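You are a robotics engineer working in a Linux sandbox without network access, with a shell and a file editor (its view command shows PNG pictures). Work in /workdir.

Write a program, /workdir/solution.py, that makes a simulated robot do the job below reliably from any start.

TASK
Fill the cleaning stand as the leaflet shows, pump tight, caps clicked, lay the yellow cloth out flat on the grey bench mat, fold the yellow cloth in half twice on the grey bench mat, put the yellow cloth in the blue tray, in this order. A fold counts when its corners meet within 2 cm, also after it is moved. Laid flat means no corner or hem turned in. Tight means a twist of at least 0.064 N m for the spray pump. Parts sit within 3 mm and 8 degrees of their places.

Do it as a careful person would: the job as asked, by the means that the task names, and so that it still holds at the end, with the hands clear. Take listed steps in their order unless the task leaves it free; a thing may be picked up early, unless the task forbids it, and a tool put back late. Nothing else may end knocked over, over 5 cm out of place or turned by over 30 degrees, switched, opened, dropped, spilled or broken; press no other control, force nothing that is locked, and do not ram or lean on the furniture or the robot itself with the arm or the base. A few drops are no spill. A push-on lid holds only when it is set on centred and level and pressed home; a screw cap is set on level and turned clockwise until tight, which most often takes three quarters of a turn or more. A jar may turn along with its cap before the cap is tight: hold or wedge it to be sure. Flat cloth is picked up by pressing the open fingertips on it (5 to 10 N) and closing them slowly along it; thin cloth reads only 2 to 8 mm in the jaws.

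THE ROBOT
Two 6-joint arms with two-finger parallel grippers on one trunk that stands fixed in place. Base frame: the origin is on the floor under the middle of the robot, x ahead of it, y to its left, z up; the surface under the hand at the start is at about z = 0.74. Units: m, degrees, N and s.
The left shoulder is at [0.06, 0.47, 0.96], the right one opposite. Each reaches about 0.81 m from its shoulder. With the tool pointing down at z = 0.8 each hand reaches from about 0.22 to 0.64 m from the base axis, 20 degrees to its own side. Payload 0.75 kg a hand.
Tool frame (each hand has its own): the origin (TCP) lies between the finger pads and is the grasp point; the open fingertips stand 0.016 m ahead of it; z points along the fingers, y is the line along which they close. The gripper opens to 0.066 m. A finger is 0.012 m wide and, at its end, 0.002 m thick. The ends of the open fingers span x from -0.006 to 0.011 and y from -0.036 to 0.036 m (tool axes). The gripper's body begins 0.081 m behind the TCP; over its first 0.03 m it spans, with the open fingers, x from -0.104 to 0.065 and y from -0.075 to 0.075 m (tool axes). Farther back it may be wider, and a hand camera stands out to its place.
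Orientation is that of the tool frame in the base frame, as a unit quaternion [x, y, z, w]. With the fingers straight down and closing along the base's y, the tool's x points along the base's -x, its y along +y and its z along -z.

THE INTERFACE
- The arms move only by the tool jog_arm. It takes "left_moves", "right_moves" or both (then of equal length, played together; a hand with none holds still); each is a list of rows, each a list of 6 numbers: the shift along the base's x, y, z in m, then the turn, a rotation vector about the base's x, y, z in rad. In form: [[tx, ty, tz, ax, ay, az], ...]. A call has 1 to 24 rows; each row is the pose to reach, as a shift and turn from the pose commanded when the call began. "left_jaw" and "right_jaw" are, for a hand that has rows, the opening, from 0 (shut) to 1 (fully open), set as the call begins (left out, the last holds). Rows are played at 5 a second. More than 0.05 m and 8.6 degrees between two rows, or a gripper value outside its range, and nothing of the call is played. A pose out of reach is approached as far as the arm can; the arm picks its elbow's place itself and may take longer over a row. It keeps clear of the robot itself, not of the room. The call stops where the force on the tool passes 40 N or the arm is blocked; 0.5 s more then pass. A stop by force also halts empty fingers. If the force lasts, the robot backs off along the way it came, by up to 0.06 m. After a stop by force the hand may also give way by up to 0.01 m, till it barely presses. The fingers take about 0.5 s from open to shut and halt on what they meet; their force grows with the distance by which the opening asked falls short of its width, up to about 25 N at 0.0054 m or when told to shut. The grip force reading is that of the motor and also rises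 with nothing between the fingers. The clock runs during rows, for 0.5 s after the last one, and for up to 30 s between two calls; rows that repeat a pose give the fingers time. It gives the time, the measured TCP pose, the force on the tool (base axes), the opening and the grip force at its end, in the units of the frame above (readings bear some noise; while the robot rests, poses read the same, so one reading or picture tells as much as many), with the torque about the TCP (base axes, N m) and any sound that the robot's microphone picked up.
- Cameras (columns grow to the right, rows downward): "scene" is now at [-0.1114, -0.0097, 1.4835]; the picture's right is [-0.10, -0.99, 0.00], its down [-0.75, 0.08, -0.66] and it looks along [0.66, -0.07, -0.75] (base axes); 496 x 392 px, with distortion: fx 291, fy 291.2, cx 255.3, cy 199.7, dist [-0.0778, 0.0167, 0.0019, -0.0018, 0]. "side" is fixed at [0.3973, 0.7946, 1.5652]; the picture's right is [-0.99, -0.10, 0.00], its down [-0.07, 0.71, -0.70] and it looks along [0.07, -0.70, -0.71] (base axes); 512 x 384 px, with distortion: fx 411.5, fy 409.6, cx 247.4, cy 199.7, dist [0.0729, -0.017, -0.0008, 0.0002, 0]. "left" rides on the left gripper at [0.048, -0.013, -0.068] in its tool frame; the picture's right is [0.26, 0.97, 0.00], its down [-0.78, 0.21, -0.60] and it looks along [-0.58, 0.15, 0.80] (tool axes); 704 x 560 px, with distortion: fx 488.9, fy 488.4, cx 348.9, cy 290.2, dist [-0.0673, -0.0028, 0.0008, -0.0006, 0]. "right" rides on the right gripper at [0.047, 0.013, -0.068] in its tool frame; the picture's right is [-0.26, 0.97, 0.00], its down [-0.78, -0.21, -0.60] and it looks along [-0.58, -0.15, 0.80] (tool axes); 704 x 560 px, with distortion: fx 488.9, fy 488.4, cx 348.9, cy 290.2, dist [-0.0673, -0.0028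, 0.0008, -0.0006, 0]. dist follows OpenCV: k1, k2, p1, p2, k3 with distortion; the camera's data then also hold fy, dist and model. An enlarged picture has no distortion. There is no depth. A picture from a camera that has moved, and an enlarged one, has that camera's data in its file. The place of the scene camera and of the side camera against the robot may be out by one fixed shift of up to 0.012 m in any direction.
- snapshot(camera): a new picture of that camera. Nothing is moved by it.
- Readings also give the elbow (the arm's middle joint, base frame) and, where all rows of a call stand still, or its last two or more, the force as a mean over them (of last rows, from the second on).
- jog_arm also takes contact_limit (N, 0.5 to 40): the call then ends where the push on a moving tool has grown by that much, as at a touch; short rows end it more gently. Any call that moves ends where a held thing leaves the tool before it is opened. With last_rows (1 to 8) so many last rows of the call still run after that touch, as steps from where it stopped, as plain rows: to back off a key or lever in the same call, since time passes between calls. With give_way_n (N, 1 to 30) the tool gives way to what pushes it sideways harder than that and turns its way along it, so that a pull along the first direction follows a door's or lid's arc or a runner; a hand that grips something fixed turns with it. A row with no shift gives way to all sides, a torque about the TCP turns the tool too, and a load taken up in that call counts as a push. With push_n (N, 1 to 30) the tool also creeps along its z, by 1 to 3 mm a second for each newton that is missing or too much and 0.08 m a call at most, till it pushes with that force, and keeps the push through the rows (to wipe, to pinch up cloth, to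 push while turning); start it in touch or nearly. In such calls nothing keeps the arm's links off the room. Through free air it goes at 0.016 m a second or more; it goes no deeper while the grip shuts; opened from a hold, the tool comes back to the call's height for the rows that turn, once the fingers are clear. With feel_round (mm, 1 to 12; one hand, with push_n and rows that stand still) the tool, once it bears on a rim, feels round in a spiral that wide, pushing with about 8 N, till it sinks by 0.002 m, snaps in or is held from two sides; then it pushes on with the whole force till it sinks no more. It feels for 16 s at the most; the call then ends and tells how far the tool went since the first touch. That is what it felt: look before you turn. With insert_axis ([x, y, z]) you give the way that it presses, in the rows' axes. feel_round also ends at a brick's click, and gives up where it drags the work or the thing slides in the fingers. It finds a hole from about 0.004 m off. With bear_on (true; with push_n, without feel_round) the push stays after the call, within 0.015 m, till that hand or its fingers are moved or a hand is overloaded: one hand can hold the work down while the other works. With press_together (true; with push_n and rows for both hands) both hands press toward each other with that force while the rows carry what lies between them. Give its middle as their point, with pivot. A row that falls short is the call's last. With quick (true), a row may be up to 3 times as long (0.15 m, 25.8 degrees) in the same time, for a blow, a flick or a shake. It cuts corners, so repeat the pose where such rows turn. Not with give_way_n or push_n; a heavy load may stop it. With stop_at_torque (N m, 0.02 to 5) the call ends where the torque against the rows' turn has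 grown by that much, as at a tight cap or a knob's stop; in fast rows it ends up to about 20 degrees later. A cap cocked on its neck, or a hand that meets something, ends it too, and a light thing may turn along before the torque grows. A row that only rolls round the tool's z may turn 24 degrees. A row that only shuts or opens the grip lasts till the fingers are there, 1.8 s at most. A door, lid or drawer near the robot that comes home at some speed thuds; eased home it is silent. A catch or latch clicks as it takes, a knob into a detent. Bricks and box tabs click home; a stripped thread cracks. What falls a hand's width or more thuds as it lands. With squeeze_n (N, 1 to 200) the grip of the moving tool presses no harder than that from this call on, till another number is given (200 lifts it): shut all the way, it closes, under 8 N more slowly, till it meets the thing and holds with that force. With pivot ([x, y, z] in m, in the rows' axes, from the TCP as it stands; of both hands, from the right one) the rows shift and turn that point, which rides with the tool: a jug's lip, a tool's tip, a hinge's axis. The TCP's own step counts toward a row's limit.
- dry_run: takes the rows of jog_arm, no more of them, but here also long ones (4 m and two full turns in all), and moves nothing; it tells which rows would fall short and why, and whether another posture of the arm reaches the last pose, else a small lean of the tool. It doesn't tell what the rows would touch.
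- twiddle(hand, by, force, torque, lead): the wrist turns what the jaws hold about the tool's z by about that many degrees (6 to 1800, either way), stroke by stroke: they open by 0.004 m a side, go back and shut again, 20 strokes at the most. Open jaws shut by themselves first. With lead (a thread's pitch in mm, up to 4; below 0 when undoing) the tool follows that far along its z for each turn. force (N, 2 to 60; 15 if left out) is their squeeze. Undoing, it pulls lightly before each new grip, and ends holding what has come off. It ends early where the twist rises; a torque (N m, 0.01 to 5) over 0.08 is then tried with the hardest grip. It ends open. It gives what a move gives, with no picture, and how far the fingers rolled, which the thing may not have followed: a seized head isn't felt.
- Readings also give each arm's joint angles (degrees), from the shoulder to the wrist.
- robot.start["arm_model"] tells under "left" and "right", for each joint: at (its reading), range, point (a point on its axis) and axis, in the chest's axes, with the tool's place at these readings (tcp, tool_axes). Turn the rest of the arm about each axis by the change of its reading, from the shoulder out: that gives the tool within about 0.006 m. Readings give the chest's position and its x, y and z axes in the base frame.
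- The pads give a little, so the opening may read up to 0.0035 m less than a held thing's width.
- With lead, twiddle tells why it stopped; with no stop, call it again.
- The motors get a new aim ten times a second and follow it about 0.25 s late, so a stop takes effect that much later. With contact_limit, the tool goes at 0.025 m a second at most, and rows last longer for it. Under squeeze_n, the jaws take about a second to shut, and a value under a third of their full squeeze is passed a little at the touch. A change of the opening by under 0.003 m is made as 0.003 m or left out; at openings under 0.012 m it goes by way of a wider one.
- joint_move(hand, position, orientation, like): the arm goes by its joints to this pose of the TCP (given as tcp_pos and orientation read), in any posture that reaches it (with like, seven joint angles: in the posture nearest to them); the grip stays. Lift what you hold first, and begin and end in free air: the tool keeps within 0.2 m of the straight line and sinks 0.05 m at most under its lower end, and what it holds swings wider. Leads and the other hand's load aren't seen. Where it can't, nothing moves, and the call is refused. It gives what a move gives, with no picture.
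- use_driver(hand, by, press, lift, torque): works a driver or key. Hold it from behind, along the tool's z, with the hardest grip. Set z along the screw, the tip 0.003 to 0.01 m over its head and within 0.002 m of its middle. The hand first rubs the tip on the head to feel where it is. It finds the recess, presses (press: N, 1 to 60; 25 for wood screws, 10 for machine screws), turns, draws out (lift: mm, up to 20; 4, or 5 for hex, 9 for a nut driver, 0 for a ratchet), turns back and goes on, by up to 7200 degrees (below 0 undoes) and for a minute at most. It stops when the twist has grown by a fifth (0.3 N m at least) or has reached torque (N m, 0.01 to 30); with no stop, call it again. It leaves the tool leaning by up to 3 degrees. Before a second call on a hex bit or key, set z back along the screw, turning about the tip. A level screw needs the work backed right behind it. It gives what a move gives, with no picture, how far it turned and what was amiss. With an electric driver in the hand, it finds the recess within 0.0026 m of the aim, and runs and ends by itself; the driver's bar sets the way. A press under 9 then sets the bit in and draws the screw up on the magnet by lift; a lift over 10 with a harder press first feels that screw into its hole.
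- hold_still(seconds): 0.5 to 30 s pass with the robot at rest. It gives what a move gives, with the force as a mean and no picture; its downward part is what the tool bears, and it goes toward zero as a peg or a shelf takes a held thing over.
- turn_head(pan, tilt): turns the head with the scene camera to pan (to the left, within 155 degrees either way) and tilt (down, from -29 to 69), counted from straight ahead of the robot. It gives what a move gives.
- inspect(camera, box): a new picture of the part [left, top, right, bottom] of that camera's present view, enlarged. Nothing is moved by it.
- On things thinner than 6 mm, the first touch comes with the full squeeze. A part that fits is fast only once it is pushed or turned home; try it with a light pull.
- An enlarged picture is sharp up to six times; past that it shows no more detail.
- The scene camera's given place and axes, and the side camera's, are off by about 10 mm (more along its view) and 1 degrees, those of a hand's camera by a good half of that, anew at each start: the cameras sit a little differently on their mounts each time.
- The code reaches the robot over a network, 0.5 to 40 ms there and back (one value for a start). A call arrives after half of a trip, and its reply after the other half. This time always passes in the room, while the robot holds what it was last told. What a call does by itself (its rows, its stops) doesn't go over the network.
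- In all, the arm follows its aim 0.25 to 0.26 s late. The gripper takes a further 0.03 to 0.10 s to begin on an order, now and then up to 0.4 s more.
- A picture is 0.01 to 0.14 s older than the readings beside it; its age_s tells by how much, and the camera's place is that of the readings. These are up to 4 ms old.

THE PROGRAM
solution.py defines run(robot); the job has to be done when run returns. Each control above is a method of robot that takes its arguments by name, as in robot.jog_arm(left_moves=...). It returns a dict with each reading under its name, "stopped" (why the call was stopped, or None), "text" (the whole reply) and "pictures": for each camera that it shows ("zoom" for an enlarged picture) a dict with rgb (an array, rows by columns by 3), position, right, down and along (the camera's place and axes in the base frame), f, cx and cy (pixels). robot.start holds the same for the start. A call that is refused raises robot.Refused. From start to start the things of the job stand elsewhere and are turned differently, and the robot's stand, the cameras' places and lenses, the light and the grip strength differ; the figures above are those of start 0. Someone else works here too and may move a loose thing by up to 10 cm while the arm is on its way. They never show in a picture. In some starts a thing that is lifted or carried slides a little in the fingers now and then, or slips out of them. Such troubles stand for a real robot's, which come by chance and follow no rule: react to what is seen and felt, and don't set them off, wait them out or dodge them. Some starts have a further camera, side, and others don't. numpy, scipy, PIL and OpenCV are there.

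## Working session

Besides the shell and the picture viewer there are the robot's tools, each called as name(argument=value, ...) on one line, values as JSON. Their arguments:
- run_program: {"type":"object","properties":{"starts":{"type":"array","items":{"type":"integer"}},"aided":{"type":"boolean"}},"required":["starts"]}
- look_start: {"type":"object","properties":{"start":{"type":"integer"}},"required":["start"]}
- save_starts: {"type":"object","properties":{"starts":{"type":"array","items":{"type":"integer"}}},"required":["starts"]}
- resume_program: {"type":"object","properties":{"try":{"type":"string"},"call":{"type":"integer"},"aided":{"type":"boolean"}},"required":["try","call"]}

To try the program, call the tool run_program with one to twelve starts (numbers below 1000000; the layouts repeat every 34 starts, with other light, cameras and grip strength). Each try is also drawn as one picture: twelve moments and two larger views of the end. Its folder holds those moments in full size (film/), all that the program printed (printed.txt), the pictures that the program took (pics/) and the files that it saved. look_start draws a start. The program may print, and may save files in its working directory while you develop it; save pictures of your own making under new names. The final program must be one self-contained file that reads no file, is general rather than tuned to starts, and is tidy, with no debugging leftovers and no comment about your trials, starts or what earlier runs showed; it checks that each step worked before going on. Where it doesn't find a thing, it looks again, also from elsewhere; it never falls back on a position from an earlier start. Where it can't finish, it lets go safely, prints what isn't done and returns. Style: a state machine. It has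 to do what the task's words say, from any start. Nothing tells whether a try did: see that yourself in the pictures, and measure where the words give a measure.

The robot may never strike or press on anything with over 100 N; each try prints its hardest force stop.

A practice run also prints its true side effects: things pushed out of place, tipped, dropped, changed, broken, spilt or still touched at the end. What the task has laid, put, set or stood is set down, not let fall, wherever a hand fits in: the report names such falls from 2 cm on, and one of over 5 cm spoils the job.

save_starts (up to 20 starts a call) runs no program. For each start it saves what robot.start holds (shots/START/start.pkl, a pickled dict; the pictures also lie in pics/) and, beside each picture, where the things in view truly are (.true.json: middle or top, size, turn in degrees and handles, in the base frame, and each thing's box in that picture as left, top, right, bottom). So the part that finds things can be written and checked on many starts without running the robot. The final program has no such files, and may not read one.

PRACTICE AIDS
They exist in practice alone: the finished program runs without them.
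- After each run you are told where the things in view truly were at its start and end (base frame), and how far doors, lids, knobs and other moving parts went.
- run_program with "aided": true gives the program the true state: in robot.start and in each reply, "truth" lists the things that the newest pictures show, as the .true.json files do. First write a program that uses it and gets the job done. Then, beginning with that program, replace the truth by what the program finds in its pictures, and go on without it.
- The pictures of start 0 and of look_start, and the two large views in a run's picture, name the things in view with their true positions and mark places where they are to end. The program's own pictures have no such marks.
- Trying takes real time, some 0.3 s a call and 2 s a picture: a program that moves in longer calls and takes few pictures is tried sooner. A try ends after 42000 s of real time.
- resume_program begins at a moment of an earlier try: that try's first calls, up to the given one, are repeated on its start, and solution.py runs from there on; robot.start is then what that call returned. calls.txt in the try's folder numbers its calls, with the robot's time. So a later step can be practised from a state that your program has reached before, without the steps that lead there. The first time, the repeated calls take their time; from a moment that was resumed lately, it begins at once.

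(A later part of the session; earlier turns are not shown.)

run_program(starts=[0,1,2,4,7,9,13,15,17,18], aided=true)

```text
start 0: the program ran to its end; ended at 205 s after 174 calls; force stops 0; side effects: none; picture: runs/009_start0/film.png
truly, at the start (base frame, m): spray bottle middle [0.444, 0.331, 0.781], turned 1.0 degrees; swab tube middle [0.392, 0.038, 0.778], turned 1.0 degrees; dust blower middle [0.558, 0.403, 0.799], turned -60.0 degrees; dust brush middle [0.359, 0.371, 0.799], turned -86.0 degrees; spray pump middle [0.477, 0.188, 0.753], turned -121.0 degrees; blue cap middle [0.47, 0.114, 0.751], turned -141.0 degrees; green cap middle [0.431, 0.275, 0.748], turned 163.0 degrees; yellow cloth middle [0.461, -0.034, 0.759], its own corners [[0.426, 0.045, 0.743], [0.494, -0.033, 0.743], [0.574, -0.146, 0.743], [0.344, -0.047, 0.743]], 35% lying open; grey bench mat top [0.645, -0.02, 0.74], turned -90.0 degrees; care tray top [0.495, -0.332, 0.744], turned -90.0 degrees; drilled block middle [0.362, 0.341, 0.772], turned -86.0 degrees; blue tray middle [0.495, -0.332, 0.751], turned -90.0 degrees
truly, at the end (base frame, m): spray bottle middle [0.446, 0.332, 0.781], turned 0.0 degrees; swab tube middle [0.599, 0.223, 0.783], turned -34.0 degrees; dust blower middle [0.6, 0.178, 0.804], turned 50.0 degrees; dust brush middle [0.599, 0.259, 0.8], turned -99.0 degrees; spray pump middle [0.446, 0.332, 0.804], turned -99.0 degrees; blue cap middle [0.446, 0.332, 0.842], turned -129.0 degrees; green cap middle [0.599, 0.223, 0.819], turned 50.0 degrees; yellow cloth middle [0.461, -0.034, 0.759], its own corners [[0.426, 0.045, 0.743], [0.494, -0.033, 0.743], [0.574, -0.146, 0.743], [0.344, -0.047, 0.743]], 35% lying open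; grey bench mat top [0.645, -0.02, 0.74], turned -90.0 degrees; care tray top [0.495, -0.332, 0.744], turned -90.0 degrees; phone frame middle [0.395, 0.595, 0.756], turned -90.0 degrees; drilled block middle [0.358, 0.342, 0.772], turned -83.0 degrees; glass back middle [0.5, 0.595, 0.753], turned -90.0 degrees; thumb nut middle [0.435, 0.757, 0.751], turned -90.0 degrees; large parts board middle [0.513, 0.595, 0.746], turned -90.0 degrees; press bar middle [0.363, 0.845, 0.756], turned -90.0 degrees

start 1: the program ran to its end; ended at 319 s after 100 calls; force stops 0; side effects: none; picture: runs/009_start1/film.png
truly, at the start (base frame, m): spray bottle middle [0.298, 0.083, 0.781], turned 149.0 degrees; swab tube middle [0.404, 0.227, 0.778], turned 73.0 degrees; dust blower middle [0.46, 0.429, 0.799], turned 62.0 degrees; dust brush middle [0.304, 0.318, 0.799], turned -71.0 degrees; spray pump middle [0.467, 0.322, 0.753], turned 69.0 degrees; blue cap middle [0.326, 0.399, 0.751], turned 64.0 degrees; green cap middle [0.377, 0.146, 0.748], turned -76.0 degrees; yellow cloth middle [0.427, -0.018, 0.76], its own corners [[0.426, 0.074, 0.743], [0.462, -0.027, 0.743], [0.49, -0.16, 0.743], [0.318, 0.014, 0.743]], 33% lying open; grey bench mat top [0.595, 0.03, 0.74], turned -90.0 degrees; care tray top [0.445, -0.282, 0.744], turned -90.0 degrees; blue tray middle [0.445, -0.282, 0.751], turned -90.0 degrees; drilled block middle [0.314, 0.29, 0.772], turned -71.0 degrees; leaflet middle [0.731, 0.169, 0.873], turned -92.0 degrees
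truly, at the end (base frame, m): spray bottle middle [0.549, 0.357, 0.786], turned 140.0 degrees; swab tube middle [0.404, 0.227, 0.778], turned 73.0 degrees; dust blower middle [0.46, 0.429, 0.799], turned 62.0 degrees; dust brush middle [0.304, 0.318, 0.799], turned -71.0 degrees; spray pump middle [0.549, 0.357, 0.808], turned 43.0 degrees; blue cap middle [0.326, 0.399, 0.751], turned 64.0 degrees; green cap middle [0.377, 0.146, 0.748], turned -76.0 degrees; yellow cloth middle [0.427, -0.018, 0.76], its own corners [[0.426, 0.074, 0.743], [0.462, -0.027, 0.743], [0.49, -0.16, 0.743], [0.318, 0.014, 0.743]], 33% lying open; grey bench mat top [0.595, 0.03, 0.74], turned -90.0 degrees; care tray top [0.445, -0.282, 0.744], turned -90.0 degrees; leaflet middle [0.731, 0.169, 0.873], turned -92.0 degrees; drilled block middle [0.314, 0.29, 0.772], turned -71.0 degrees; ribbon cable middle [0.607, 0.645, 0.751], turned -90.0 degrees; glass back middle [0.45, 0.645, 0.753], turned -90.0 degrees; large parts board middle [0.464, 0.645, 0.746], turned -90.0 degrees; phone battery middle [0.545, 0.695, 0.754], turned -90.0 degrees

start 2: the program ran to its end; ended at 246 s after 182 calls; force stops 1, the hardest at 40 N; side effects: care lid on the floor; picture: runs/009_start2/film.png
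truly, at the start (base frame, m): spray bottle middle [0.359, 0.212, 0.781], turned 93.0 degrees; swab tube middle [0.382, -0.088, 0.778], turned -113.0 degrees; dust blower middle [0.312, 0.133, 0.799], turned -133.0 degrees; dust brush middle [0.429, 0.113, 0.799], turned -80.0 degrees; spray pump middle [0.325, 0.288, 0.753], turned 158.0 degrees; blue cap middle [0.378, -0.043, 0.751], turned -100.0 degrees; green cap middle [0.427, 0.266, 0.748], turned 80.0 degrees; yellow cloth middle [0.484, -0.208, 0.758], its own corners [[0.451, -0.119, 0.743], [0.521, -0.189, 0.743], [0.607, -0.284, 0.765], [0.352, -0.252, 0.743]], 37% lying open; grey bench mat top [0.595, -0.12, 0.74], turned -90.0 degrees; care tray top [0.445, -0.432, 0.744], turned -90.0 degrees; drilled block middle [0.434, 0.083, 0.772], turned -80.0 degrees; leaflet middle [0.713, 0.092, 0.873], turned -77.0 degrees; blue tray middle [0.445, -0.432, 0.751], turned -90.0 degrees; phone frame middle [0.345, 0.495, 0.756], turned -90.0 degrees
truly, at the end (base frame, m): spray bottle middle [0.549, 0.207, 0.786], turned 9.0 degrees; swab tube middle [0.406, -0.118, 0.778], turned -98.0 degrees; dust blower middle [0.547, 0.074, 0.812], turned 18.0 degrees; dust brush middle [0.461, 0.194, 0.761], turned -98.0 degrees; spray pump middle [0.325, 0.288, 0.753], turned 158.0 degrees; blue cap middle [0.356, -0.01, 0.751], turned -86.0 degrees; green cap middle [0.527, -0.704, 0.013], turned -50.0 degrees; yellow cloth middle [0.484, -0.208, 0.758], its own corners [[0.451, -0.119, 0.743], [0.521, -0.189, 0.743], [0.607, -0.284, 0.765], [0.352, -0.252, 0.743]], 37% lying open; grey bench mat top [0.595, -0.12, 0.74], turned -90.0 degrees; care tray top [0.445, -0.432, 0.744], turned -90.0 degrees; phone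 frame middle [0.345, 0.495, 0.756], turned -90.0 degrees; thumb nut middle [0.385, 0.657, 0.751], turned -90.0 degrees; press bar middle [0.313, 0.745, 0.756], turned -90.0 degrees; press parts board middle [0.353, 0.745, 0.746], turned -90.0 degrees; glass back middle [0.45, 0.495, 0.753], turned -90.0 degrees; blue tray middle [0.445, -0.432, 0.751], turned -90.0 degrees

start 4: the program ran to its end; ended at 28 s after 24 calls; force stops 0; side effects: none; picture: runs/009_start4/film.png
truly, at the start (base frame, m): spray bottle middle [0.468, 0.112, 0.781], turned -49.0 degrees; swab tube middle [0.382, -0.029, 0.778], turned 61.0 degrees; dust blower middle [0.436, 0.243, 0.799], turned -73.0 degrees; dust brush middle [0.308, 0.294, 0.799], turned -95.0 degrees; spray pump middle [0.317, 0.069, 0.753], turned -139.0 degrees; blue cap middle [0.391, 0.063, 0.751], turned 61.0 degrees; green cap middle [0.527, 0.338, 0.748], turned 148.0 degrees; yellow cloth middle [0.451, -0.13, 0.757], its own corners [[0.428, -0.039, 0.743], [0.486, -0.118, 0.743], [0.571, -0.22, 0.743], [0.319, -0.146, 0.743]], 37% lying open; grey bench mat top [0.595, -0.07, 0.74], turned -90.0 degrees; care tray top [0.445, -0.382, 0.744], turned -90.0 degrees; drilled block middle [0.305, 0.264, 0.772], turned -95.0 degrees; blue tray middle [0.445, -0.382, 0.751], turned -90.0 degrees; leaflet middle [0.715, 0.164, 0.873], turned -75.0 degrees
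truly, at the end (base frame, m): spray bottle middle [0.468, 0.112, 0.781], turned -49.0 degrees; swab tube middle [0.382, -0.029, 0.778], turned 61.0 degrees; dust blower middle [0.436, 0.243, 0.799], turned -73.0 degrees; dust brush middle [0.308, 0.294, 0.799], turned -95.0 degrees; spray pump middle [0.317, 0.069, 0.753], turned -139.0 degrees; blue cap middle [0.391, 0.063, 0.751], turned 61.0 degrees; green cap middle [0.527, 0.338, 0.748], turned 148.0 degrees; yellow cloth middle [0.451, -0.13, 0.757], its own corners [[0.428, -0.039, 0.743], [0.486, -0.118, 0.743], [0.571, -0.22, 0.743], [0.319, -0.146, 0.743]], 37% lying open; grey bench mat top [0.595, -0.07, 0.74], turned -90.0 degrees; care tray top [0.445, -0.382, 0.744], turned -90.0 degrees; phone frame middle [0.345, 0.545, 0.756], turned -90.0 degrees; thumb nut middle [0.385, 0.707, 0.751], turned -90.0 degrees; glass back middle [0.45, 0.545, 0.753], turned -90.0 degrees; large parts board middle [0.463, 0.545, 0.746], turned -90.0 degrees; press bar middle [0.313, 0.795, 0.756], turned -90.0 degrees; blue tray middle [0.445, -0.382, 0.751], turned -90.0 degrees

start 7: the program ran to its end; ended at 173 s after 86 calls; force stops 0; side effects: none; picture: runs/009_start7/film.png
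truly, at the start (base frame, m): spray bottle middle [0.441, 0.205, 0.781], turned -61.0 degrees; swab tube middle [0.547, -0.084, 0.778], turned 45.0 degrees; dust blower middle [0.318, 0.243, 0.799], turned 152.0 degrees; dust brush middle [0.303, 0.165, 0.799], turned -86.0 degrees; spray pump middle [0.419, 0.037, 0.753], turned -131.0 degrees; blue cap middle [0.425, -0.055, 0.751], turned -88.0 degrees; green cap middle [0.342, 0.001, 0.748], turned -79.0 degrees; yellow cloth middle [0.525, -0.199, 0.759], its own corners [[0.479, -0.112, 0.743], [0.561, -0.195, 0.743], [0.65, -0.286, 0.743], [0.405, -0.24, 0.743]], 36% lying open; grey bench mat top [0.595, -0.12, 0.74], turned -90.0 degrees; care tray top [0.445, -0.432, 0.744], turned -90.0 degrees; drilled block middle [0.305, 0.135, 0.772], turned -86.0 degrees; blue tray middle [0.445, -0.432, 0.751], turned -90.0 degrees; phone frame middle [0.345, 0.495, 0.756], turned -90.0 degrees
truly, at the end (base frame, m): spray bottle middle [0.549, 0.207, 0.786], turned -63.0 degrees; swab tube middle [0.547, -0.084, 0.778], turned 45.0 degrees; dust blower middle [0.318, 0.243, 0.799], turned 152.0 degrees; dust brush middle [0.303, 0.165, 0.799], turned -86.0 degrees; spray pump middle [0.549, 0.207, 0.808], turned 55.0 degrees; blue cap middle [0.425, -0.055, 0.751], turned -88.0 degrees; green cap middle [0.342, 0.001, 0.748], turned -79.0 degrees; yellow cloth middle [0.525, -0.199, 0.759], its own corners [[0.479, -0.112, 0.743], [0.561, -0.195, 0.743], [0.65, -0.286, 0.743], [0.405, -0.24, 0.743]], 36% lying open; grey bench mat top [0.595, -0.12, 0.74], turned -90.0 degrees; care tray top [0.445, -0.432, 0.744], turned -90.0 degrees; leaflet middle [0.753, 0.081, 0.873], turned -71.0 degrees; drilled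 block middle [0.305, 0.135, 0.772], turned -86.0 degrees; ribbon cable middle [0.607, 0.495, 0.751], turned -90.0 degrees; glass back middle [0.45, 0.495, 0.753], turned -90.0 degrees; large parts board middle [0.464, 0.495, 0.746], turned -90.0 degrees; blue tray middle [0.445, -0.432, 0.751], turned -90.0 degrees

start 9: the program ran to its end; ended at 399 s after 182 calls; force stops 0; side effects: none; picture: runs/009_start9/film.png
truly, at the start (base frame, m): spray bottle middle [0.434, 0.185, 0.781], turned -145.0 degrees; swab tube middle [0.471, 0.095, 0.778], turned 72.0 degrees; dust blower middle [0.303, 0.324, 0.799], turned 167.0 degrees; dust brush middle [0.312, 0.241, 0.799], turned -102.0 degrees; spray pump middle [0.474, 0.368, 0.753], turned 137.0 degrees; blue cap middle [0.436, 0.038, 0.751], turned -94.0 degrees; green cap middle [0.321, -0.06, 0.748], turned 46.0 degrees; yellow cloth middle [0.53, -0.114, 0.757], its own corners [[0.49, -0.018, 0.743], [0.564, -0.094, 0.743], [0.645, -0.236, 0.756], [0.41, -0.124, 0.743]], 38% lying open; grey bench mat top [0.595, -0.07, 0.74], turned -90.0 degrees; care tray top [0.445, -0.382, 0.744], turned -90.0 degrees; drilled block middle [0.305, 0.212, 0.772], turned -102.0 degrees; blue tray middle [0.445, -0.382, 0.751], turned -90.0 degrees
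truly, at the end (base frame, m): spray bottle middle [0.549, 0.257, 0.786], turned -40.0 degrees; swab tube middle [0.549, 0.173, 0.783], turned 21.0 degrees; dust blower middle [0.55, 0.138, 0.818], turned -62.0 degrees; dust brush middle [0.549, 0.209, 0.8], turned -139.0 degrees; spray pump middle [0.549, 0.257, 0.809], turned 138.0 degrees; blue cap middle [0.549, 0.257, 0.848], turned -40.0 degrees; green cap middle [0.549, 0.173, 0.82], turned -5.0 degrees; yellow cloth middle [0.53, -0.114, 0.757], its own corners [[0.49, -0.018, 0.743], [0.564, -0.094, 0.743], [0.645, -0.236, 0.756], [0.41, -0.124, 0.743]], 38% lying open; grey bench mat top [0.595, -0.07, 0.74], turned -90.0 degrees; care tray top [0.445, -0.382, 0.744], turned -90.0 degrees; phone frame middle [0.345, 0.545, 0.756], turned -90.0 degrees; thumb nut middle [0.385, 0.707, 0.751], turned -90.0 degrees; glass back middle [0.45, 0.545, 0.753], turned -90.0 degrees; press bar middle [0.313, 0.795, 0.756], turned -90.0 degrees; large parts board middle [0.464, 0.545, 0.746], turned -90.0 degrees; blue tray middle [0.445, -0.382, 0.751], turned -90.0 degrees

start 13: the program ran to its end; ended at 341 s after 178 calls; force stops 0; side effects: none; picture: runs/009_start13/film.png
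truly, at the start (base frame, m): spray bottle middle [0.391, 0.284, 0.781], turned -22.0 degrees; swab tube middle [0.342, 0.107, 0.778], turned -108.0 degrees; dust blower middle [0.465, 0.318, 0.799], turned 10.0 degrees; dust brush middle [0.295, 0.323, 0.799], turned -86.0 degrees; spray pump middle [0.425, 0.2, 0.753], turned 164.0 degrees; blue cap middle [0.366, 0.369, 0.751], turned 103.0 degrees; green cap middle [0.517, 0.06, 0.748], turned -92.0 degrees; yellow cloth middle [0.525, -0.086, 0.758], its own corners [[0.541, 0.012, 0.743], [0.565, -0.095, 0.743], [0.574, -0.218, 0.783], [0.42, -0.029, 0.743]], 33% lying open; grey bench mat top [0.595, -0.07, 0.74], turned -90.0 degrees; care tray top [0.445, -0.382, 0.744], turned -90.0 degrees; blue tray middle [0.445, -0.382, 0.751], turned -90.0 degrees; drilled block middle [0.297, 0.293, 0.772], turned -86.0 degrees
truly, at the end (base frame, m): spray bottle middle [0.549, 0.257, 0.786], turned -71.0 degrees; swab tube middle [0.549, 0.173, 0.783], turned -141.0 degrees; dust blower middle [0.548, 0.127, 0.804], turned 129.0 degrees; dust brush middle [0.549, 0.21, 0.8], turned -138.0 degrees; spray pump middle [0.549, 0.257, 0.808], turned -138.0 degrees; blue cap middle [0.549, 0.257, 0.847], turned 173.0 degrees; green cap middle [0.549, 0.173, 0.819], turned -99.0 degrees; yellow cloth middle [0.525, -0.086, 0.758], its own corners [[0.541, 0.012, 0.743], [0.565, -0.095, 0.743], [0.574, -0.218, 0.783], [0.42, -0.029, 0.743]], 33% lying open; grey bench mat top [0.595, -0.07, 0.74], turned -90.0 degrees; care tray top [0.445, -0.382, 0.744], turned -90.0 degrees; phone frame middle [0.345, 0.545, 0.756], turned -90.0 degrees; thumb nut middle [0.385, 0.707, 0.751], turned -90.0 degrees; glass back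 middle [0.45, 0.545, 0.753], turned -90.0 degrees; large parts board middle [0.464, 0.545, 0.746], turned -90.0 degrees; press bar middle [0.313, 0.795, 0.756], turned -90.0 degrees; blue tray middle [0.445, -0.382, 0.751], turned -90.0 degrees

start 15: the program ran to its end; ended at 183 s after 82 calls; force stops 0; side effects: none; picture: runs/009_start15/film.png
truly, at the start (base frame, m): spray bottle middle [0.466, 0.103, 0.781], turned 27.0 degrees; swab tube middle [0.468, 0.26, 0.778], turned 50.0 degrees; dust blower middle [0.358, 0.317, 0.799], turned -67.0 degrees; dust brush middle [0.312, 0.19, 0.799], turned -92.0 degrees; spray pump middle [0.332, 0.025, 0.753], turned -118.0 degrees; blue cap middle [0.442, 0.164, 0.751], turned 133.0 degrees; green cap middle [0.399, 0.049, 0.748], turned 65.0 degrees; yellow cloth middle [0.42, -0.142, 0.763], its own corners [[0.398, -0.06, 0.743], [0.448, -0.143, 0.743], [0.534, -0.228, 0.754], [0.303, -0.118, 0.752]], 24% lying open; grey bench mat top [0.595, -0.07, 0.74], turned -90.0 degrees; care tray top [0.445, -0.382, 0.744], turned -90.0 degrees; drilled block middle [0.311, 0.16, 0.772], turned -92.0 degrees; blue tray middle [0.445, -0.382, 0.751], turned -90.0 degrees
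truly, at the end (base frame, m): spray bottle middle [0.549, 0.257, 0.786], turned 49.0 degrees; swab tube middle [0.468, 0.26, 0.778], turned 50.0 degrees; dust blower middle [0.358, 0.317, 0.799], turned -67.0 degrees; dust brush middle [0.312, 0.19, 0.799], turned -92.0 degrees; spray pump middle [0.549, 0.257, 0.808], turned -70.0 degrees; blue cap middle [0.442, 0.164, 0.751], turned 133.0 degrees; green cap middle [0.399, 0.049, 0.748], turned 65.0 degrees; yellow cloth middle [0.42, -0.142, 0.763], its own corners [[0.398, -0.06, 0.743], [0.448, -0.143, 0.743], [0.534, -0.228, 0.754], [0.303, -0.118, 0.752]], 24% lying open; grey bench mat top [0.595, -0.07, 0.74], turned -90.0 degrees; care tray top [0.445, -0.382, 0.744], turned -90.0 degrees; leaflet middle [0.728, 0.116, 0.873], turned -91.0 degrees; drilled block middle [0.311, 0.16, 0.772], turned -92.0 degrees; ribbon cable middle [0.607, 0.545, 0.751], turned -90.0 degrees; glass back middle [0.45, 0.545, 0.753], turned -90.0 degrees; large parts board middle [0.464, 0.545, 0.746], turned -90.0 degrees; phone battery middle [0.545, 0.595, 0.754], turned -90.0 degrees

start 17: the program ran to its end; ended at 245 s after 76 calls; force stops 0; side effects: none; picture: runs/009_start17/film.png
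truly, at the start (base frame, m): spray bottle middle [0.385, 0.347, 0.781], turned 96.0 degrees; swab tube middle [0.397, 0.189, 0.778], turned 99.0 degrees; dust blower middle [0.472, 0.377, 0.799], turned 67.0 degrees; dust brush middle [0.328, 0.253, 0.799], turned -101.0 degrees; spray pump middle [0.454, 0.092, 0.753], turned -116.0 degrees; blue cap middle [0.445, 0.167, 0.751], turned 9.0 degrees; green cap middle [0.388, 0.089, 0.748], turned 80.0 degrees; yellow cloth middle [0.527, -0.119, 0.761], its own corners [[0.512, -0.03, 0.743], [0.555, -0.118, 0.743], [0.626, -0.228, 0.744], [0.482, -0.084, 0.766]], 25% lying open; grey bench mat top [0.595, -0.07, 0.74], turned -90.0 degrees; care tray top [0.445, -0.382, 0.744], turned -90.0 degrees; drilled block middle [0.322, 0.223, 0.772], turned -101.0 degrees; blue tray middle [0.445, -0.382, 0.751], turned -90.0 degrees
truly, at the end (base frame, m): spray bottle middle [0.549, 0.257, 0.786], turned 79.0 degrees; swab tube middle [0.397, 0.189, 0.778], turned 99.0 degrees; dust blower middle [0.472, 0.377, 0.799], turned 67.0 degrees; dust brush middle [0.328, 0.253, 0.799], turned -101.0 degrees; spray pump middle [0.549, 0.257, 0.808], turned -93.0 degrees; blue cap middle [0.445, 0.167, 0.751], turned 9.0 degrees; green cap middle [0.388, 0.089, 0.748], turned 80.0 degrees; yellow cloth middle [0.527, -0.119, 0.761], its own corners [[0.512, -0.03, 0.743], [0.555, -0.118, 0.743], [0.626, -0.228, 0.744], [0.482, -0.084, 0.766]], 25% lying open; grey bench mat top [0.595, -0.07, 0.74], turned -90.0 degrees; care tray top [0.445, -0.382, 0.744], turned -90.0 degrees; leaflet middle [0.701, 0.153, 0.873], turned -101.0 degrees; drilled block middle [0.322, 0.223, 0.772], turned -101.0 degrees; ribbon cable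 middle [0.607, 0.545, 0.751], turned -90.0 degrees; glass back middle [0.45, 0.545, 0.753], turned -90.0 degrees; large parts board middle [0.464, 0.545, 0.746], turned -90.0 degrees; phone battery middle [0.545, 0.595, 0.754], turned -90.0 degrees

start 18: the program ran to its end; ended at 263 s after 178 calls; force stops 0; side effects: none; picture: runs/009_start18/film.png
truly, at the start (base frame, m): spray bottle middle [0.438, 0.002, 0.781], turned 88.0 degrees; swab tube middle [0.234, 0.157, 0.778], turned 11.0 degrees; dust blower middle [0.388, 0.292, 0.799], turned 2.0 degrees; dust brush middle [0.32, 0.186, 0.799], turned -105.0 degrees; spray pump middle [0.468, 0.29, 0.753], turned 35.0 degrees; blue cap middle [0.4, 0.199, 0.751], turned -45.0 degrees; green cap middle [0.39, 0.11, 0.748], turned 27.0 degrees; yellow cloth middle [0.436, -0.207, 0.757], its own corners [[0.396, -0.115, 0.743], [0.465, -0.191, 0.743], [0.561, -0.287, 0.766], [0.305, -0.248, 0.743]], 37% lying open; grey bench mat top [0.545, -0.12, 0.74], turned -90.0 degrees; care tray top [0.395, -0.432, 0.744], turned -90.0 degrees; drilled block middle [0.312, 0.157, 0.772], turned -105.0 degrees; blue tray middle [0.395, -0.432, 0.751], turned -90.0 degrees; leaflet middle [0.671, 0.126, 0.873], turned -85.0 degrees
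truly, at the end (base frame, m): spray bottle middle [0.499, 0.207, 0.786], turned 71.0 degrees; swab tube middle [0.499, 0.123, 0.783], turned -23.0 degrees; dust blower middle [0.5, 0.076, 0.804], turned -68.0 degrees; dust brush middle [0.499, 0.159, 0.8], turned -141.0 degrees; spray pump middle [0.499, 0.207, 0.808], turned 57.0 degrees; blue cap middle [0.499, 0.207, 0.846], turned -50.0 degrees; green cap middle [0.499, 0.123, 0.819], turned -9.0 degrees; yellow cloth middle [0.436, -0.207, 0.757], its own corners [[0.396, -0.115, 0.743], [0.465, -0.191, 0.743], [0.561, -0.287, 0.766], [0.305, -0.248, 0.743]], 37% lying open; grey bench mat top [0.545, -0.12, 0.74], turned -90.0 degrees; care tray top [0.395, -0.432, 0.744], turned -90.0 degrees; phone frame middle [0.295, 0.495, 0.756], turned -90.0 degrees; thumb nut middle [0.335, 0.657, 0.751], turned -90.0 degrees; press bar middle [0.263, 0.745, 0.756], turned -90.0 degrees; blue tray middle [0.395, -0.432, 0.751], turned -90.0 degrees; glass back middle [0.4, 0.495, 0.753], turned -90.0 degrees; large parts board middle [0.414, 0.495, 0.746], turned -90.0 degrees
```

```bash
cd /workdir/runs; cut -c1-330 009_start18/notes.txt
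```

```text
[24 29s] cal [-1.47 -0.28  0.01  1.9  -1.09 -0.9 ] [-6.08 -4.71  4.95] [-2.22 -0.43  0.14  4.35  2.58 -0.77] [-1.63 -3.86 -1.58] [ -0.77  -1.64 -27.28] [-0.02  0.33 -0.27]
[24 29s] found dust blower [ 0.8  -3.21  1.48]
[24 29s] found dust brush [ 0.67 -1.75  0.98]
[24 29s] found green cap [ 0.11 -2.56  1.61]
[24 29s] found blue cap [ 0.85 -3.56  1.5 ]
[24 29s] found spray bottle [-1.72 -2.75  2.07]
[24 29s] found spray pump [ 0.64 -5.01  2.72]
[24 29s] found swab tube [ 1.54 -0.95 -0.83]
[24 29s] missing set()
[24 29s] PLAN spray bottle left True cost 11 tilt [10, 10] q [-51.62  67.39  39.06   0.89  63.57  -3.93] [-30.97  48.92  74.2   -1.2   46.92   5.77] 0.1s
[26 39s]   hover spray bottle 0.8220338983050848 0.6612995 [-0.03 -1.06  0.48]
[27 41s]   at [ 1.02 -0.08 -0.22]
[27 41s]   settled [ 1.02 -0.08 -0.22]
[28 42s]   width 31.9 33.6
[32 47s]   sight 0.841897233201581 0.955 [ 0.72 -0.71  0.11] [-0.65  0.7  -0.52]
[32 47s]   in hand 0.9122137404580153 [-2.09  0.02  0.17] 0.28567384547587327
[33 48s]   over p [501.25 201.94 826.27] err [ 0.24  0.29 -1.12] [-0.03 -0.12  0.01] lag [-0.02 -0.15 -0.16 -0.05  0.03  0.  ] F [2.6, -0.5, 4.5] T [0.14, 0.26, 0.0] w 0.0319
[33 48s]   foot err [ 0.35  0.26 -1.12]
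[34 49s]   mid p [500.69 202.21 813.14] err [-0.31  0.56 -2.25] [ 0.02 -0.08  0.01] lag [-0.01 -0.2  -0.22 -0.08  0.18  0.02] F [2.5, -0.1, 4.2] T [0.18, 0.21, -0.01] w 0.0319
[35 50s]   in p [501.46 201.69 801.12] err [0.45 0.04 1.23] [-0.09 -0.2  -0.09] lag [-0.03  0.3  -0.24 -0.02 -0.43 -0.11] F [-7.6, 4.7, 9.9] T [0.2, 0.37, -0.1] w 0.0319
[39 54s]   mounted spray bottle 0.9271523178807947 0.73580986 [-0.07  0.13  1.43] 0.24014136871032712
[39 54s]   TRUTH ([0.5, 0.207, 0.786], 0, 99.0, [0.745, 0.827]) None
[39 54s] PLAN spray pump left True cost 65 tilt [25, 70] q [-13.7   60.9   62.76 -19.03  74.88 -39.44] [ -53.25   65.84   61.96   67.45   86.29 -129.05] 0.2s
[41 59s]   hover spray pump 0.8744186046511628 0.8276534 [ 1.09 -0.85 -1.66]
[42 61s]   at [-0.47 -0.06  2.3 ]
[42 61s]   settled [-0.47 -0.06  2.3 ]
[43 62s]   width 21.5 22.4
[47 68s]   base 0.0
[47 68s]   sight 0.0 0.0 [0. 0. 0.] [0. 0. 0.]
[47 68s]   in hand 0.7741935483870968 [-1.01  0.14  0.4 ] 0.3999633804503303
[48 70s]   over p [496.54 197.84 904.56] err [ 0.13  0.06 -0.93] [-0.13 -0.1  -0.09] lag [ 0.19 -0.12 -0.18  0.03  0.14 -0.02] F [1.7, -2.5, 3.5] T [0.17, -0.05, 0.16] w 0.0215
[48 70s]   foot err [ 0.26 -0.1  -0.93]
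[49 72s]   collar err [-0.19  0.17 -0.82]
[50 73s]   in p [499.72 195.56 841.45] err [ 3.31 -2.22  8.55] [ 0.01 -0.86 -0.31] lag [-0.03  0.63 -0.34 -0.12 -0.45 -0.89] F [-9.8, 7.7, 13.5] T [0.18, 0.19, 0.15] w 0.0215
[54 75s]   mounted spray pump 0.6292134831460674 0.69452417 [ 0.09 -0.2   4.82] 1.3754769074004327
[54 75s]   TRUTH ([0.499, 0.207, 0.809], 0, -130.0, [0.765, 0.853]) ([0.499, 0.207, 0.786], 0, 99.0, [0.745, 0.827])
[54 75s] SCREW lean 0 [-31.16  50.95  60.6    0.    68.45   4.84]
[56 80s]   hover spray pump 0.8823529411764706 0.5 [ 0.84 -0.56 -1.06]
[57 82s]   at [-0.49 -0.08  0.47]
[57 82s]   settled [-0.49 -0.08  0.47]
[58 83s]   width 21.3 22.4
[59 110s]   < twiddle the arm has no room for the strokes | fingers rolled: 155.0 / strokes: 5 / stopped: the arm has no room for the strokes
[59 110s]   tw p [499.66 199.6  839.6 ] err [-1.21 -1.75 -1.82] [   0.01    0.86 -170.25] lag [0. 0. 0. 0. 0. 0.] F [10.1, -5.1, 3.4] T [0.01, 0.3, 0.02] w 0.0211
[60 110s]   TRUTH ([0.498, 0.205, 0.808], 2, 75.0, [0.764, 0.853]) ([0.499, 0.206, 0.786], 2, 73.0, [0.745, 0.828])
[61 135s]   < twiddle the arm has no room for the strokes | fingers rolled: 16.0 / strokes: 3 / stopped: the arm has no room for the strokes
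[61 135s]   tw p [498.29 200.   837.17] err [-2.58 -1.34 -4.25] [   0.05    0.74 -136.12] lag [0. 0. 0. 0. 0. 0.] F [2.9, -1.2, 1.5] T [-0.01, 0.06, 0.08] w 0.0213
[62 135s]   TRUTH ([0.5, 0.206, 0.808], 1, 59.0, [0.764, 0.853]) ([0.5, 0.206, 0.786], 1, 71.0, [0.745, 0.828])
[67 138s]   mounted spray pump 0.6454849498327759 0.57898223 [ 0.09 -0.39  2.7 ] 0.27301945578778264
[67 138s] PLAN blue cap left True cost 0 tilt [0, 0] q [-38.83  46.62  86.69   0.01  46.66  -2.84] [-31.39  50.13  58.98   0.    70.89   4.61] 0.0s
[69 144s]   hover blue cap 0.9327731092436975 0.69410896 [ 0.41  0.27 -0.33]
[70 145s]   at [-0.6   1.62  0.19]
[74 149s]   settled [-1.82  0.21  1.31]
[75 150s]   width 21.1 22.0
[79 153s]   base 0.7132616487455197
[79 153s]   sight 0.8549618320610687 0.7581699346405228 [ 0.3  -0.13  0.  ] [-0.55  0.78 -0.43]
[79 153s]   in hand 0.8205128205128205 [-0.02  0.05 -0.38] 0.12590369488004866
[80 155s]   over p [503.51 199.2  876.38] err [-0.67 -0.27 -2.5 ] [ 0.24  0.06 -0.07] lag [ 0.15 -0.32 -0.05 -0.19 -0.07  0.15] F [2.4, -2.0, 5.2] T [0.23, 0.19, 0.0] w 0.0211
[84 158s]   foot err [-0.75  0.67 -5.14]
[85 159s]   mid p [505.6  198.7  865.96] err [ 1.42 -0.77 -0.92] [ 0.05 -0.12 -0.06] lag [ 0.04 -0.47  0.44 -0.12 -0.45  0.01] F [1.7, -1.0, 4.4] T [0.19, 0.2, -0.01] w 0.0211
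[86 160s]   < jog_arm  | heard: snap
[86 160s]   in p [508.22 196.78 857.4 ] err [ 4.04 -2.69  1.52] [-0.66 -1.09 -0.12] lag [ 0.03  0.64  0.92 -0.01 -0.84 -0.09] F [6.5, -2.3, 19.7] T [0.19, 0.31, 0.01] w 0.021
[90 163s]   mounted blue cap 0.7203791469194313 0.9936151 [-0.36 -0.08  0.63] 0.1569350465706206
[90 163s]   TRUTH ([0.499, 0.207, 0.846], 0, -50.0, [0.835, 0.856]) ([0.499, 0.207, 0.808], 0, 57.0, [0.764, 0.852])
[90 163s] PLAN dust brush left True cost 2 tilt [0, 0] q [-47.65  33.63  99.14   0.04  47.19   0.33] [-35.93  58.84  51.77   0.    69.38  48.07] 0.0s
[92 165s]   hover dust brush 0.9328358208955224 0.92310023 [-0.5   0.32  0.45]
[93 167s]   at [-1.5   1.44 -1.09]
[97 170s]   settled [-0.77  0.47  1.77]
[98 172s]   width 12.9 13.4
[102 175s]   sight 0.8076923076923077 0.9105882352941177 [ 0.96 -0.35  0.26] [-0.93 -0.05 -0.78]
[102 175s]   in hand 0.9065420560747663 [-0.62  0.01 -0.54] 0.9210888239015015
[103 177s]   over p [499.68 151.48 836.98] err [-0.48  0.3  -0.81] [ 0.34  0.04 -0.12] lag [-0.1  -0.28  0.16  0.08 -0.42 -0.1 ] F [2.4, -1.3, 3.8] T [0.07, 0.26, -0.02] w 0.0129
[105 178s]   foot err [-0.02  0.27 -3.86]
[106 179s]   mid p [499.71 150.5  824.12] err [-0.45 -0.67 -1.66] [ 0.16 -0.04 -0.07] lag [ 0.09 -0.35 -0.05 -0.52 -0.31  0.08] F [-4.7, 5.1, 3.9] T [0.19, 0.14, 0.04] w 0.0129
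[107 181s]   in p [500.99 150.09 811.58] err [ 0.82 -1.08  1.3 ] [-0.03 -0.25 -0.11] lag [ 0.06 -0.    0.39 -0.16 -0.72 -0.  ] F [6.1, -3.3, 13.3] T [0.25, 0.39, 0.04] w 0.0129
[111 184s]   mounted dust brush 0.8711111111111111 0.92801136 [-0.48  0.16 -0.21] 0.6320123161244
[111 184s]   TRUTH ([0.499, 0.159, 0.8], 0, -141.0, [0.745, 0.855]) None
[111 184s] PLAN swab tube left True cost 7 tilt [0, 0] q [-60.84  31.76 106.09   0.14  42.06  -0.95] [-38.96  64.61  42.15   0.    73.24  57.04] 0.1s
[113 188s]   hover swab tube 0.7362637362637363 0.5 [ 0.08  0.64 -0.5 ]
[114 190s]   at [-0.98  1.42 -0.04]
[118 193s]   settled [-0.52  0.53  2.21]
[119 194s]   width 22.9 24.4
[123 199s]   sight 0.684931506849315 0.8753117206982544 [ 1.09 -0.66  0.13] [-0.9   0.47 -0.74]
[123 199s]   in hand 0.7577639751552795 [-0.06  0.24 -1.05] 0.35508227451126056
[124 200s]   over p [499.16 116.53 827.54] err [-0.01  1.21 -1.46] [ 0.07  0.15 -0.14] lag [-0.1  -0.23 -0.35  0.2  -0.16 -0.25] F [-2.2, 1.2, 3.3] T [0.08, 0.27, 0.03] w 0.0229
[128 204s]   foot err [ 1.05 -0.96 -5.14]
[129 204s]   mid p [499.84 114.31 820.83] err [ 0.67 -1.01  3.83] [-0.15 -0.3   0.06] lag [-0.12  0.08  0.21 -0.06 -0.74 -0.  ] F [9.4, -7.7, 13.1] T [0.36, 0.26, -0.01] w 0.0229
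[130 206s]   in p [499.64 114.06 801.36] err [ 0.47 -1.26 -0.13] [-0.25 -0.39  0.  ] lag [-0.09  0.08 -0.28 -0.09 -0.23 -0.03] F [1.4, 0.2, 11.0] T [0.15, 0.35, 0.04] w 0.0229
[134 209s]   mounted swab tube 0.7131474103585658 0.0 [-0.36  0.69 -0.85] 0.5349043547321358
[134 209s]   TRUTH ([0.499, 0.123, 0.783], 0, -24.0, [0.745, 0.82]) None
[134 209s] PLAN green cap left True cost 2 tilt [0, 0] q [-47.69  54.65  70.99   0.02  54.34   0.3 ] [-38.92  63.09  40.01   0.    76.9   45.08] 0.0s
[136 213s]   hover green cap 0.9224806201550387 0.6317148 [ 0.16 -0.41  0.49]
[137 215s]   at [-0.88  1.21  0.63]
[140 217s]   settled [-0.51  0.67  1.43]
[141 218s]   width 24.1 25.2
[145 222s]   base 0.722007722007722
[145 222s]   sight 0.784 0.7241379310344828 [ 0.1  -0.16  0.03] [-0.78  0.38 -0.64]
[145 222s]   in hand 0.8470588235294118 [-0.19 -0.05  0.02] 0.2788420338050422
[146 224s]   over p [499.23 114.   843.67] err [-0.79 -0.74 -1.33] [ 0.17  0.24 -0.1 ] lag [ 0.13 -0.52  0.48 -0.02 -0.58  0.04] F [3.1, -2.9, 4.5] T [0.19, 0.16, 0.04] w 0.0241
[150 227s]   foot err [ 0.66  0.34 -4.36]
[151 228s]   mid p [501.73 114.15 833.9 ] err [ 1.7  -0.59  0.89] [ 0.06 -0.1  -0.1 ] lag [ 0.19 -0.58  0.94 -0.11 -0.97  0.08] F [0.2, -2.1, 7.2] T [0.26, 0.21, -0.01] w 0.0241
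[152 229s]   < jog_arm  | heard: snap
[152 229s]   in p [502.64 112.25 831.19] err [ 2.61 -2.49  2.18] [-0.57 -0.55 -0.16] lag [ 0.19  0.41  1.25  0.12 -1.52 -0.02] F [6.0, -6.7, 19.9] T [0.43, 0.5, -0.02] w 0.0244
[156 232s]   mounted green cap 0.5991902834008097 0.9947076 [-0.28 -0.08  3.62] 0.6158255271554702
[156 232s]   TRUTH ([0.499, 0.123, 0.819], 0, -9.0, [0.811, 0.827]) ([0.499, 0.123, 0.783], 0, -23.0, [0.745, 0.82])
[156 232s] PLAN dust blower left True cost 14 tilt [0, 0] q [-28.83  34.21 102.53   0.03  43.01  -4.85] [-42.47  75.24  22.1    0.    82.66  53.53] 0.1s
[158 236s]   hover dust blower 0.93717277486911 0.72277904 [-0.17  0.12  0.34]
[159 237s]   at [-1.75  1.57 -0.29]
[163 240s]   settled [-1.04  0.68  1.41]
[164 242s]   width 40.2 45.193291582274725
[168 249s]   sight 0.7285714285714285 0.8402366863905325 [ 1.21 -0.36  0.17] [-1.17  0.27 -0.97]
[168 249s]   in hand 0.7754010695187166 [-1.52  1.16 -0.11] 2.063492962066291
[169 250s]   over p [499.33  69.65 824.82] err [ 1.2   0.89 -0.09] [0.26 0.13 0.24] lag [-0.21 -1.76  2.14  0.25 -1.41 -0.07] F [-11.7, 11.0, 0.5] T [-0.26, -0.14, -0.02] w 0.0398
[170 251s]   foot err [-0.06  0.45 -0.48]
[171 252s]   mid p [499.15  68.44 815.06] err [ 1.02 -0.32  2.15] [ 0.04 -0.27  0.1 ] lag [-0.12 -3.36  1.16 -0.18 -0.79 -0.02] F [18.1, -16.4, -2.7] T [0.19, 0.17, -0.02] w 0.0398
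[172 254s]   in p [498.25  68.98 793.9 ] err [ 0.12  0.21 -3.51] [ 0.16 -0.3  -0.07] lag [-0.05  0.   -0.66 -0.33  0.41 -0.06] F [0.9, 0.1, 6.4] T [0.19, 0.04, -0.02] w 0.0389
[176 257s]   mounted dust blower 0.7490196078431373 0.9512026 [0.44 0.23 1.51] 0.2785726759011284
[176 257s]   TRUTH ([0.5, 0.076, 0.804], 0, -68.0, [0.745, 0.863]) None
[178 263s] END wall 559 cpu 17
```

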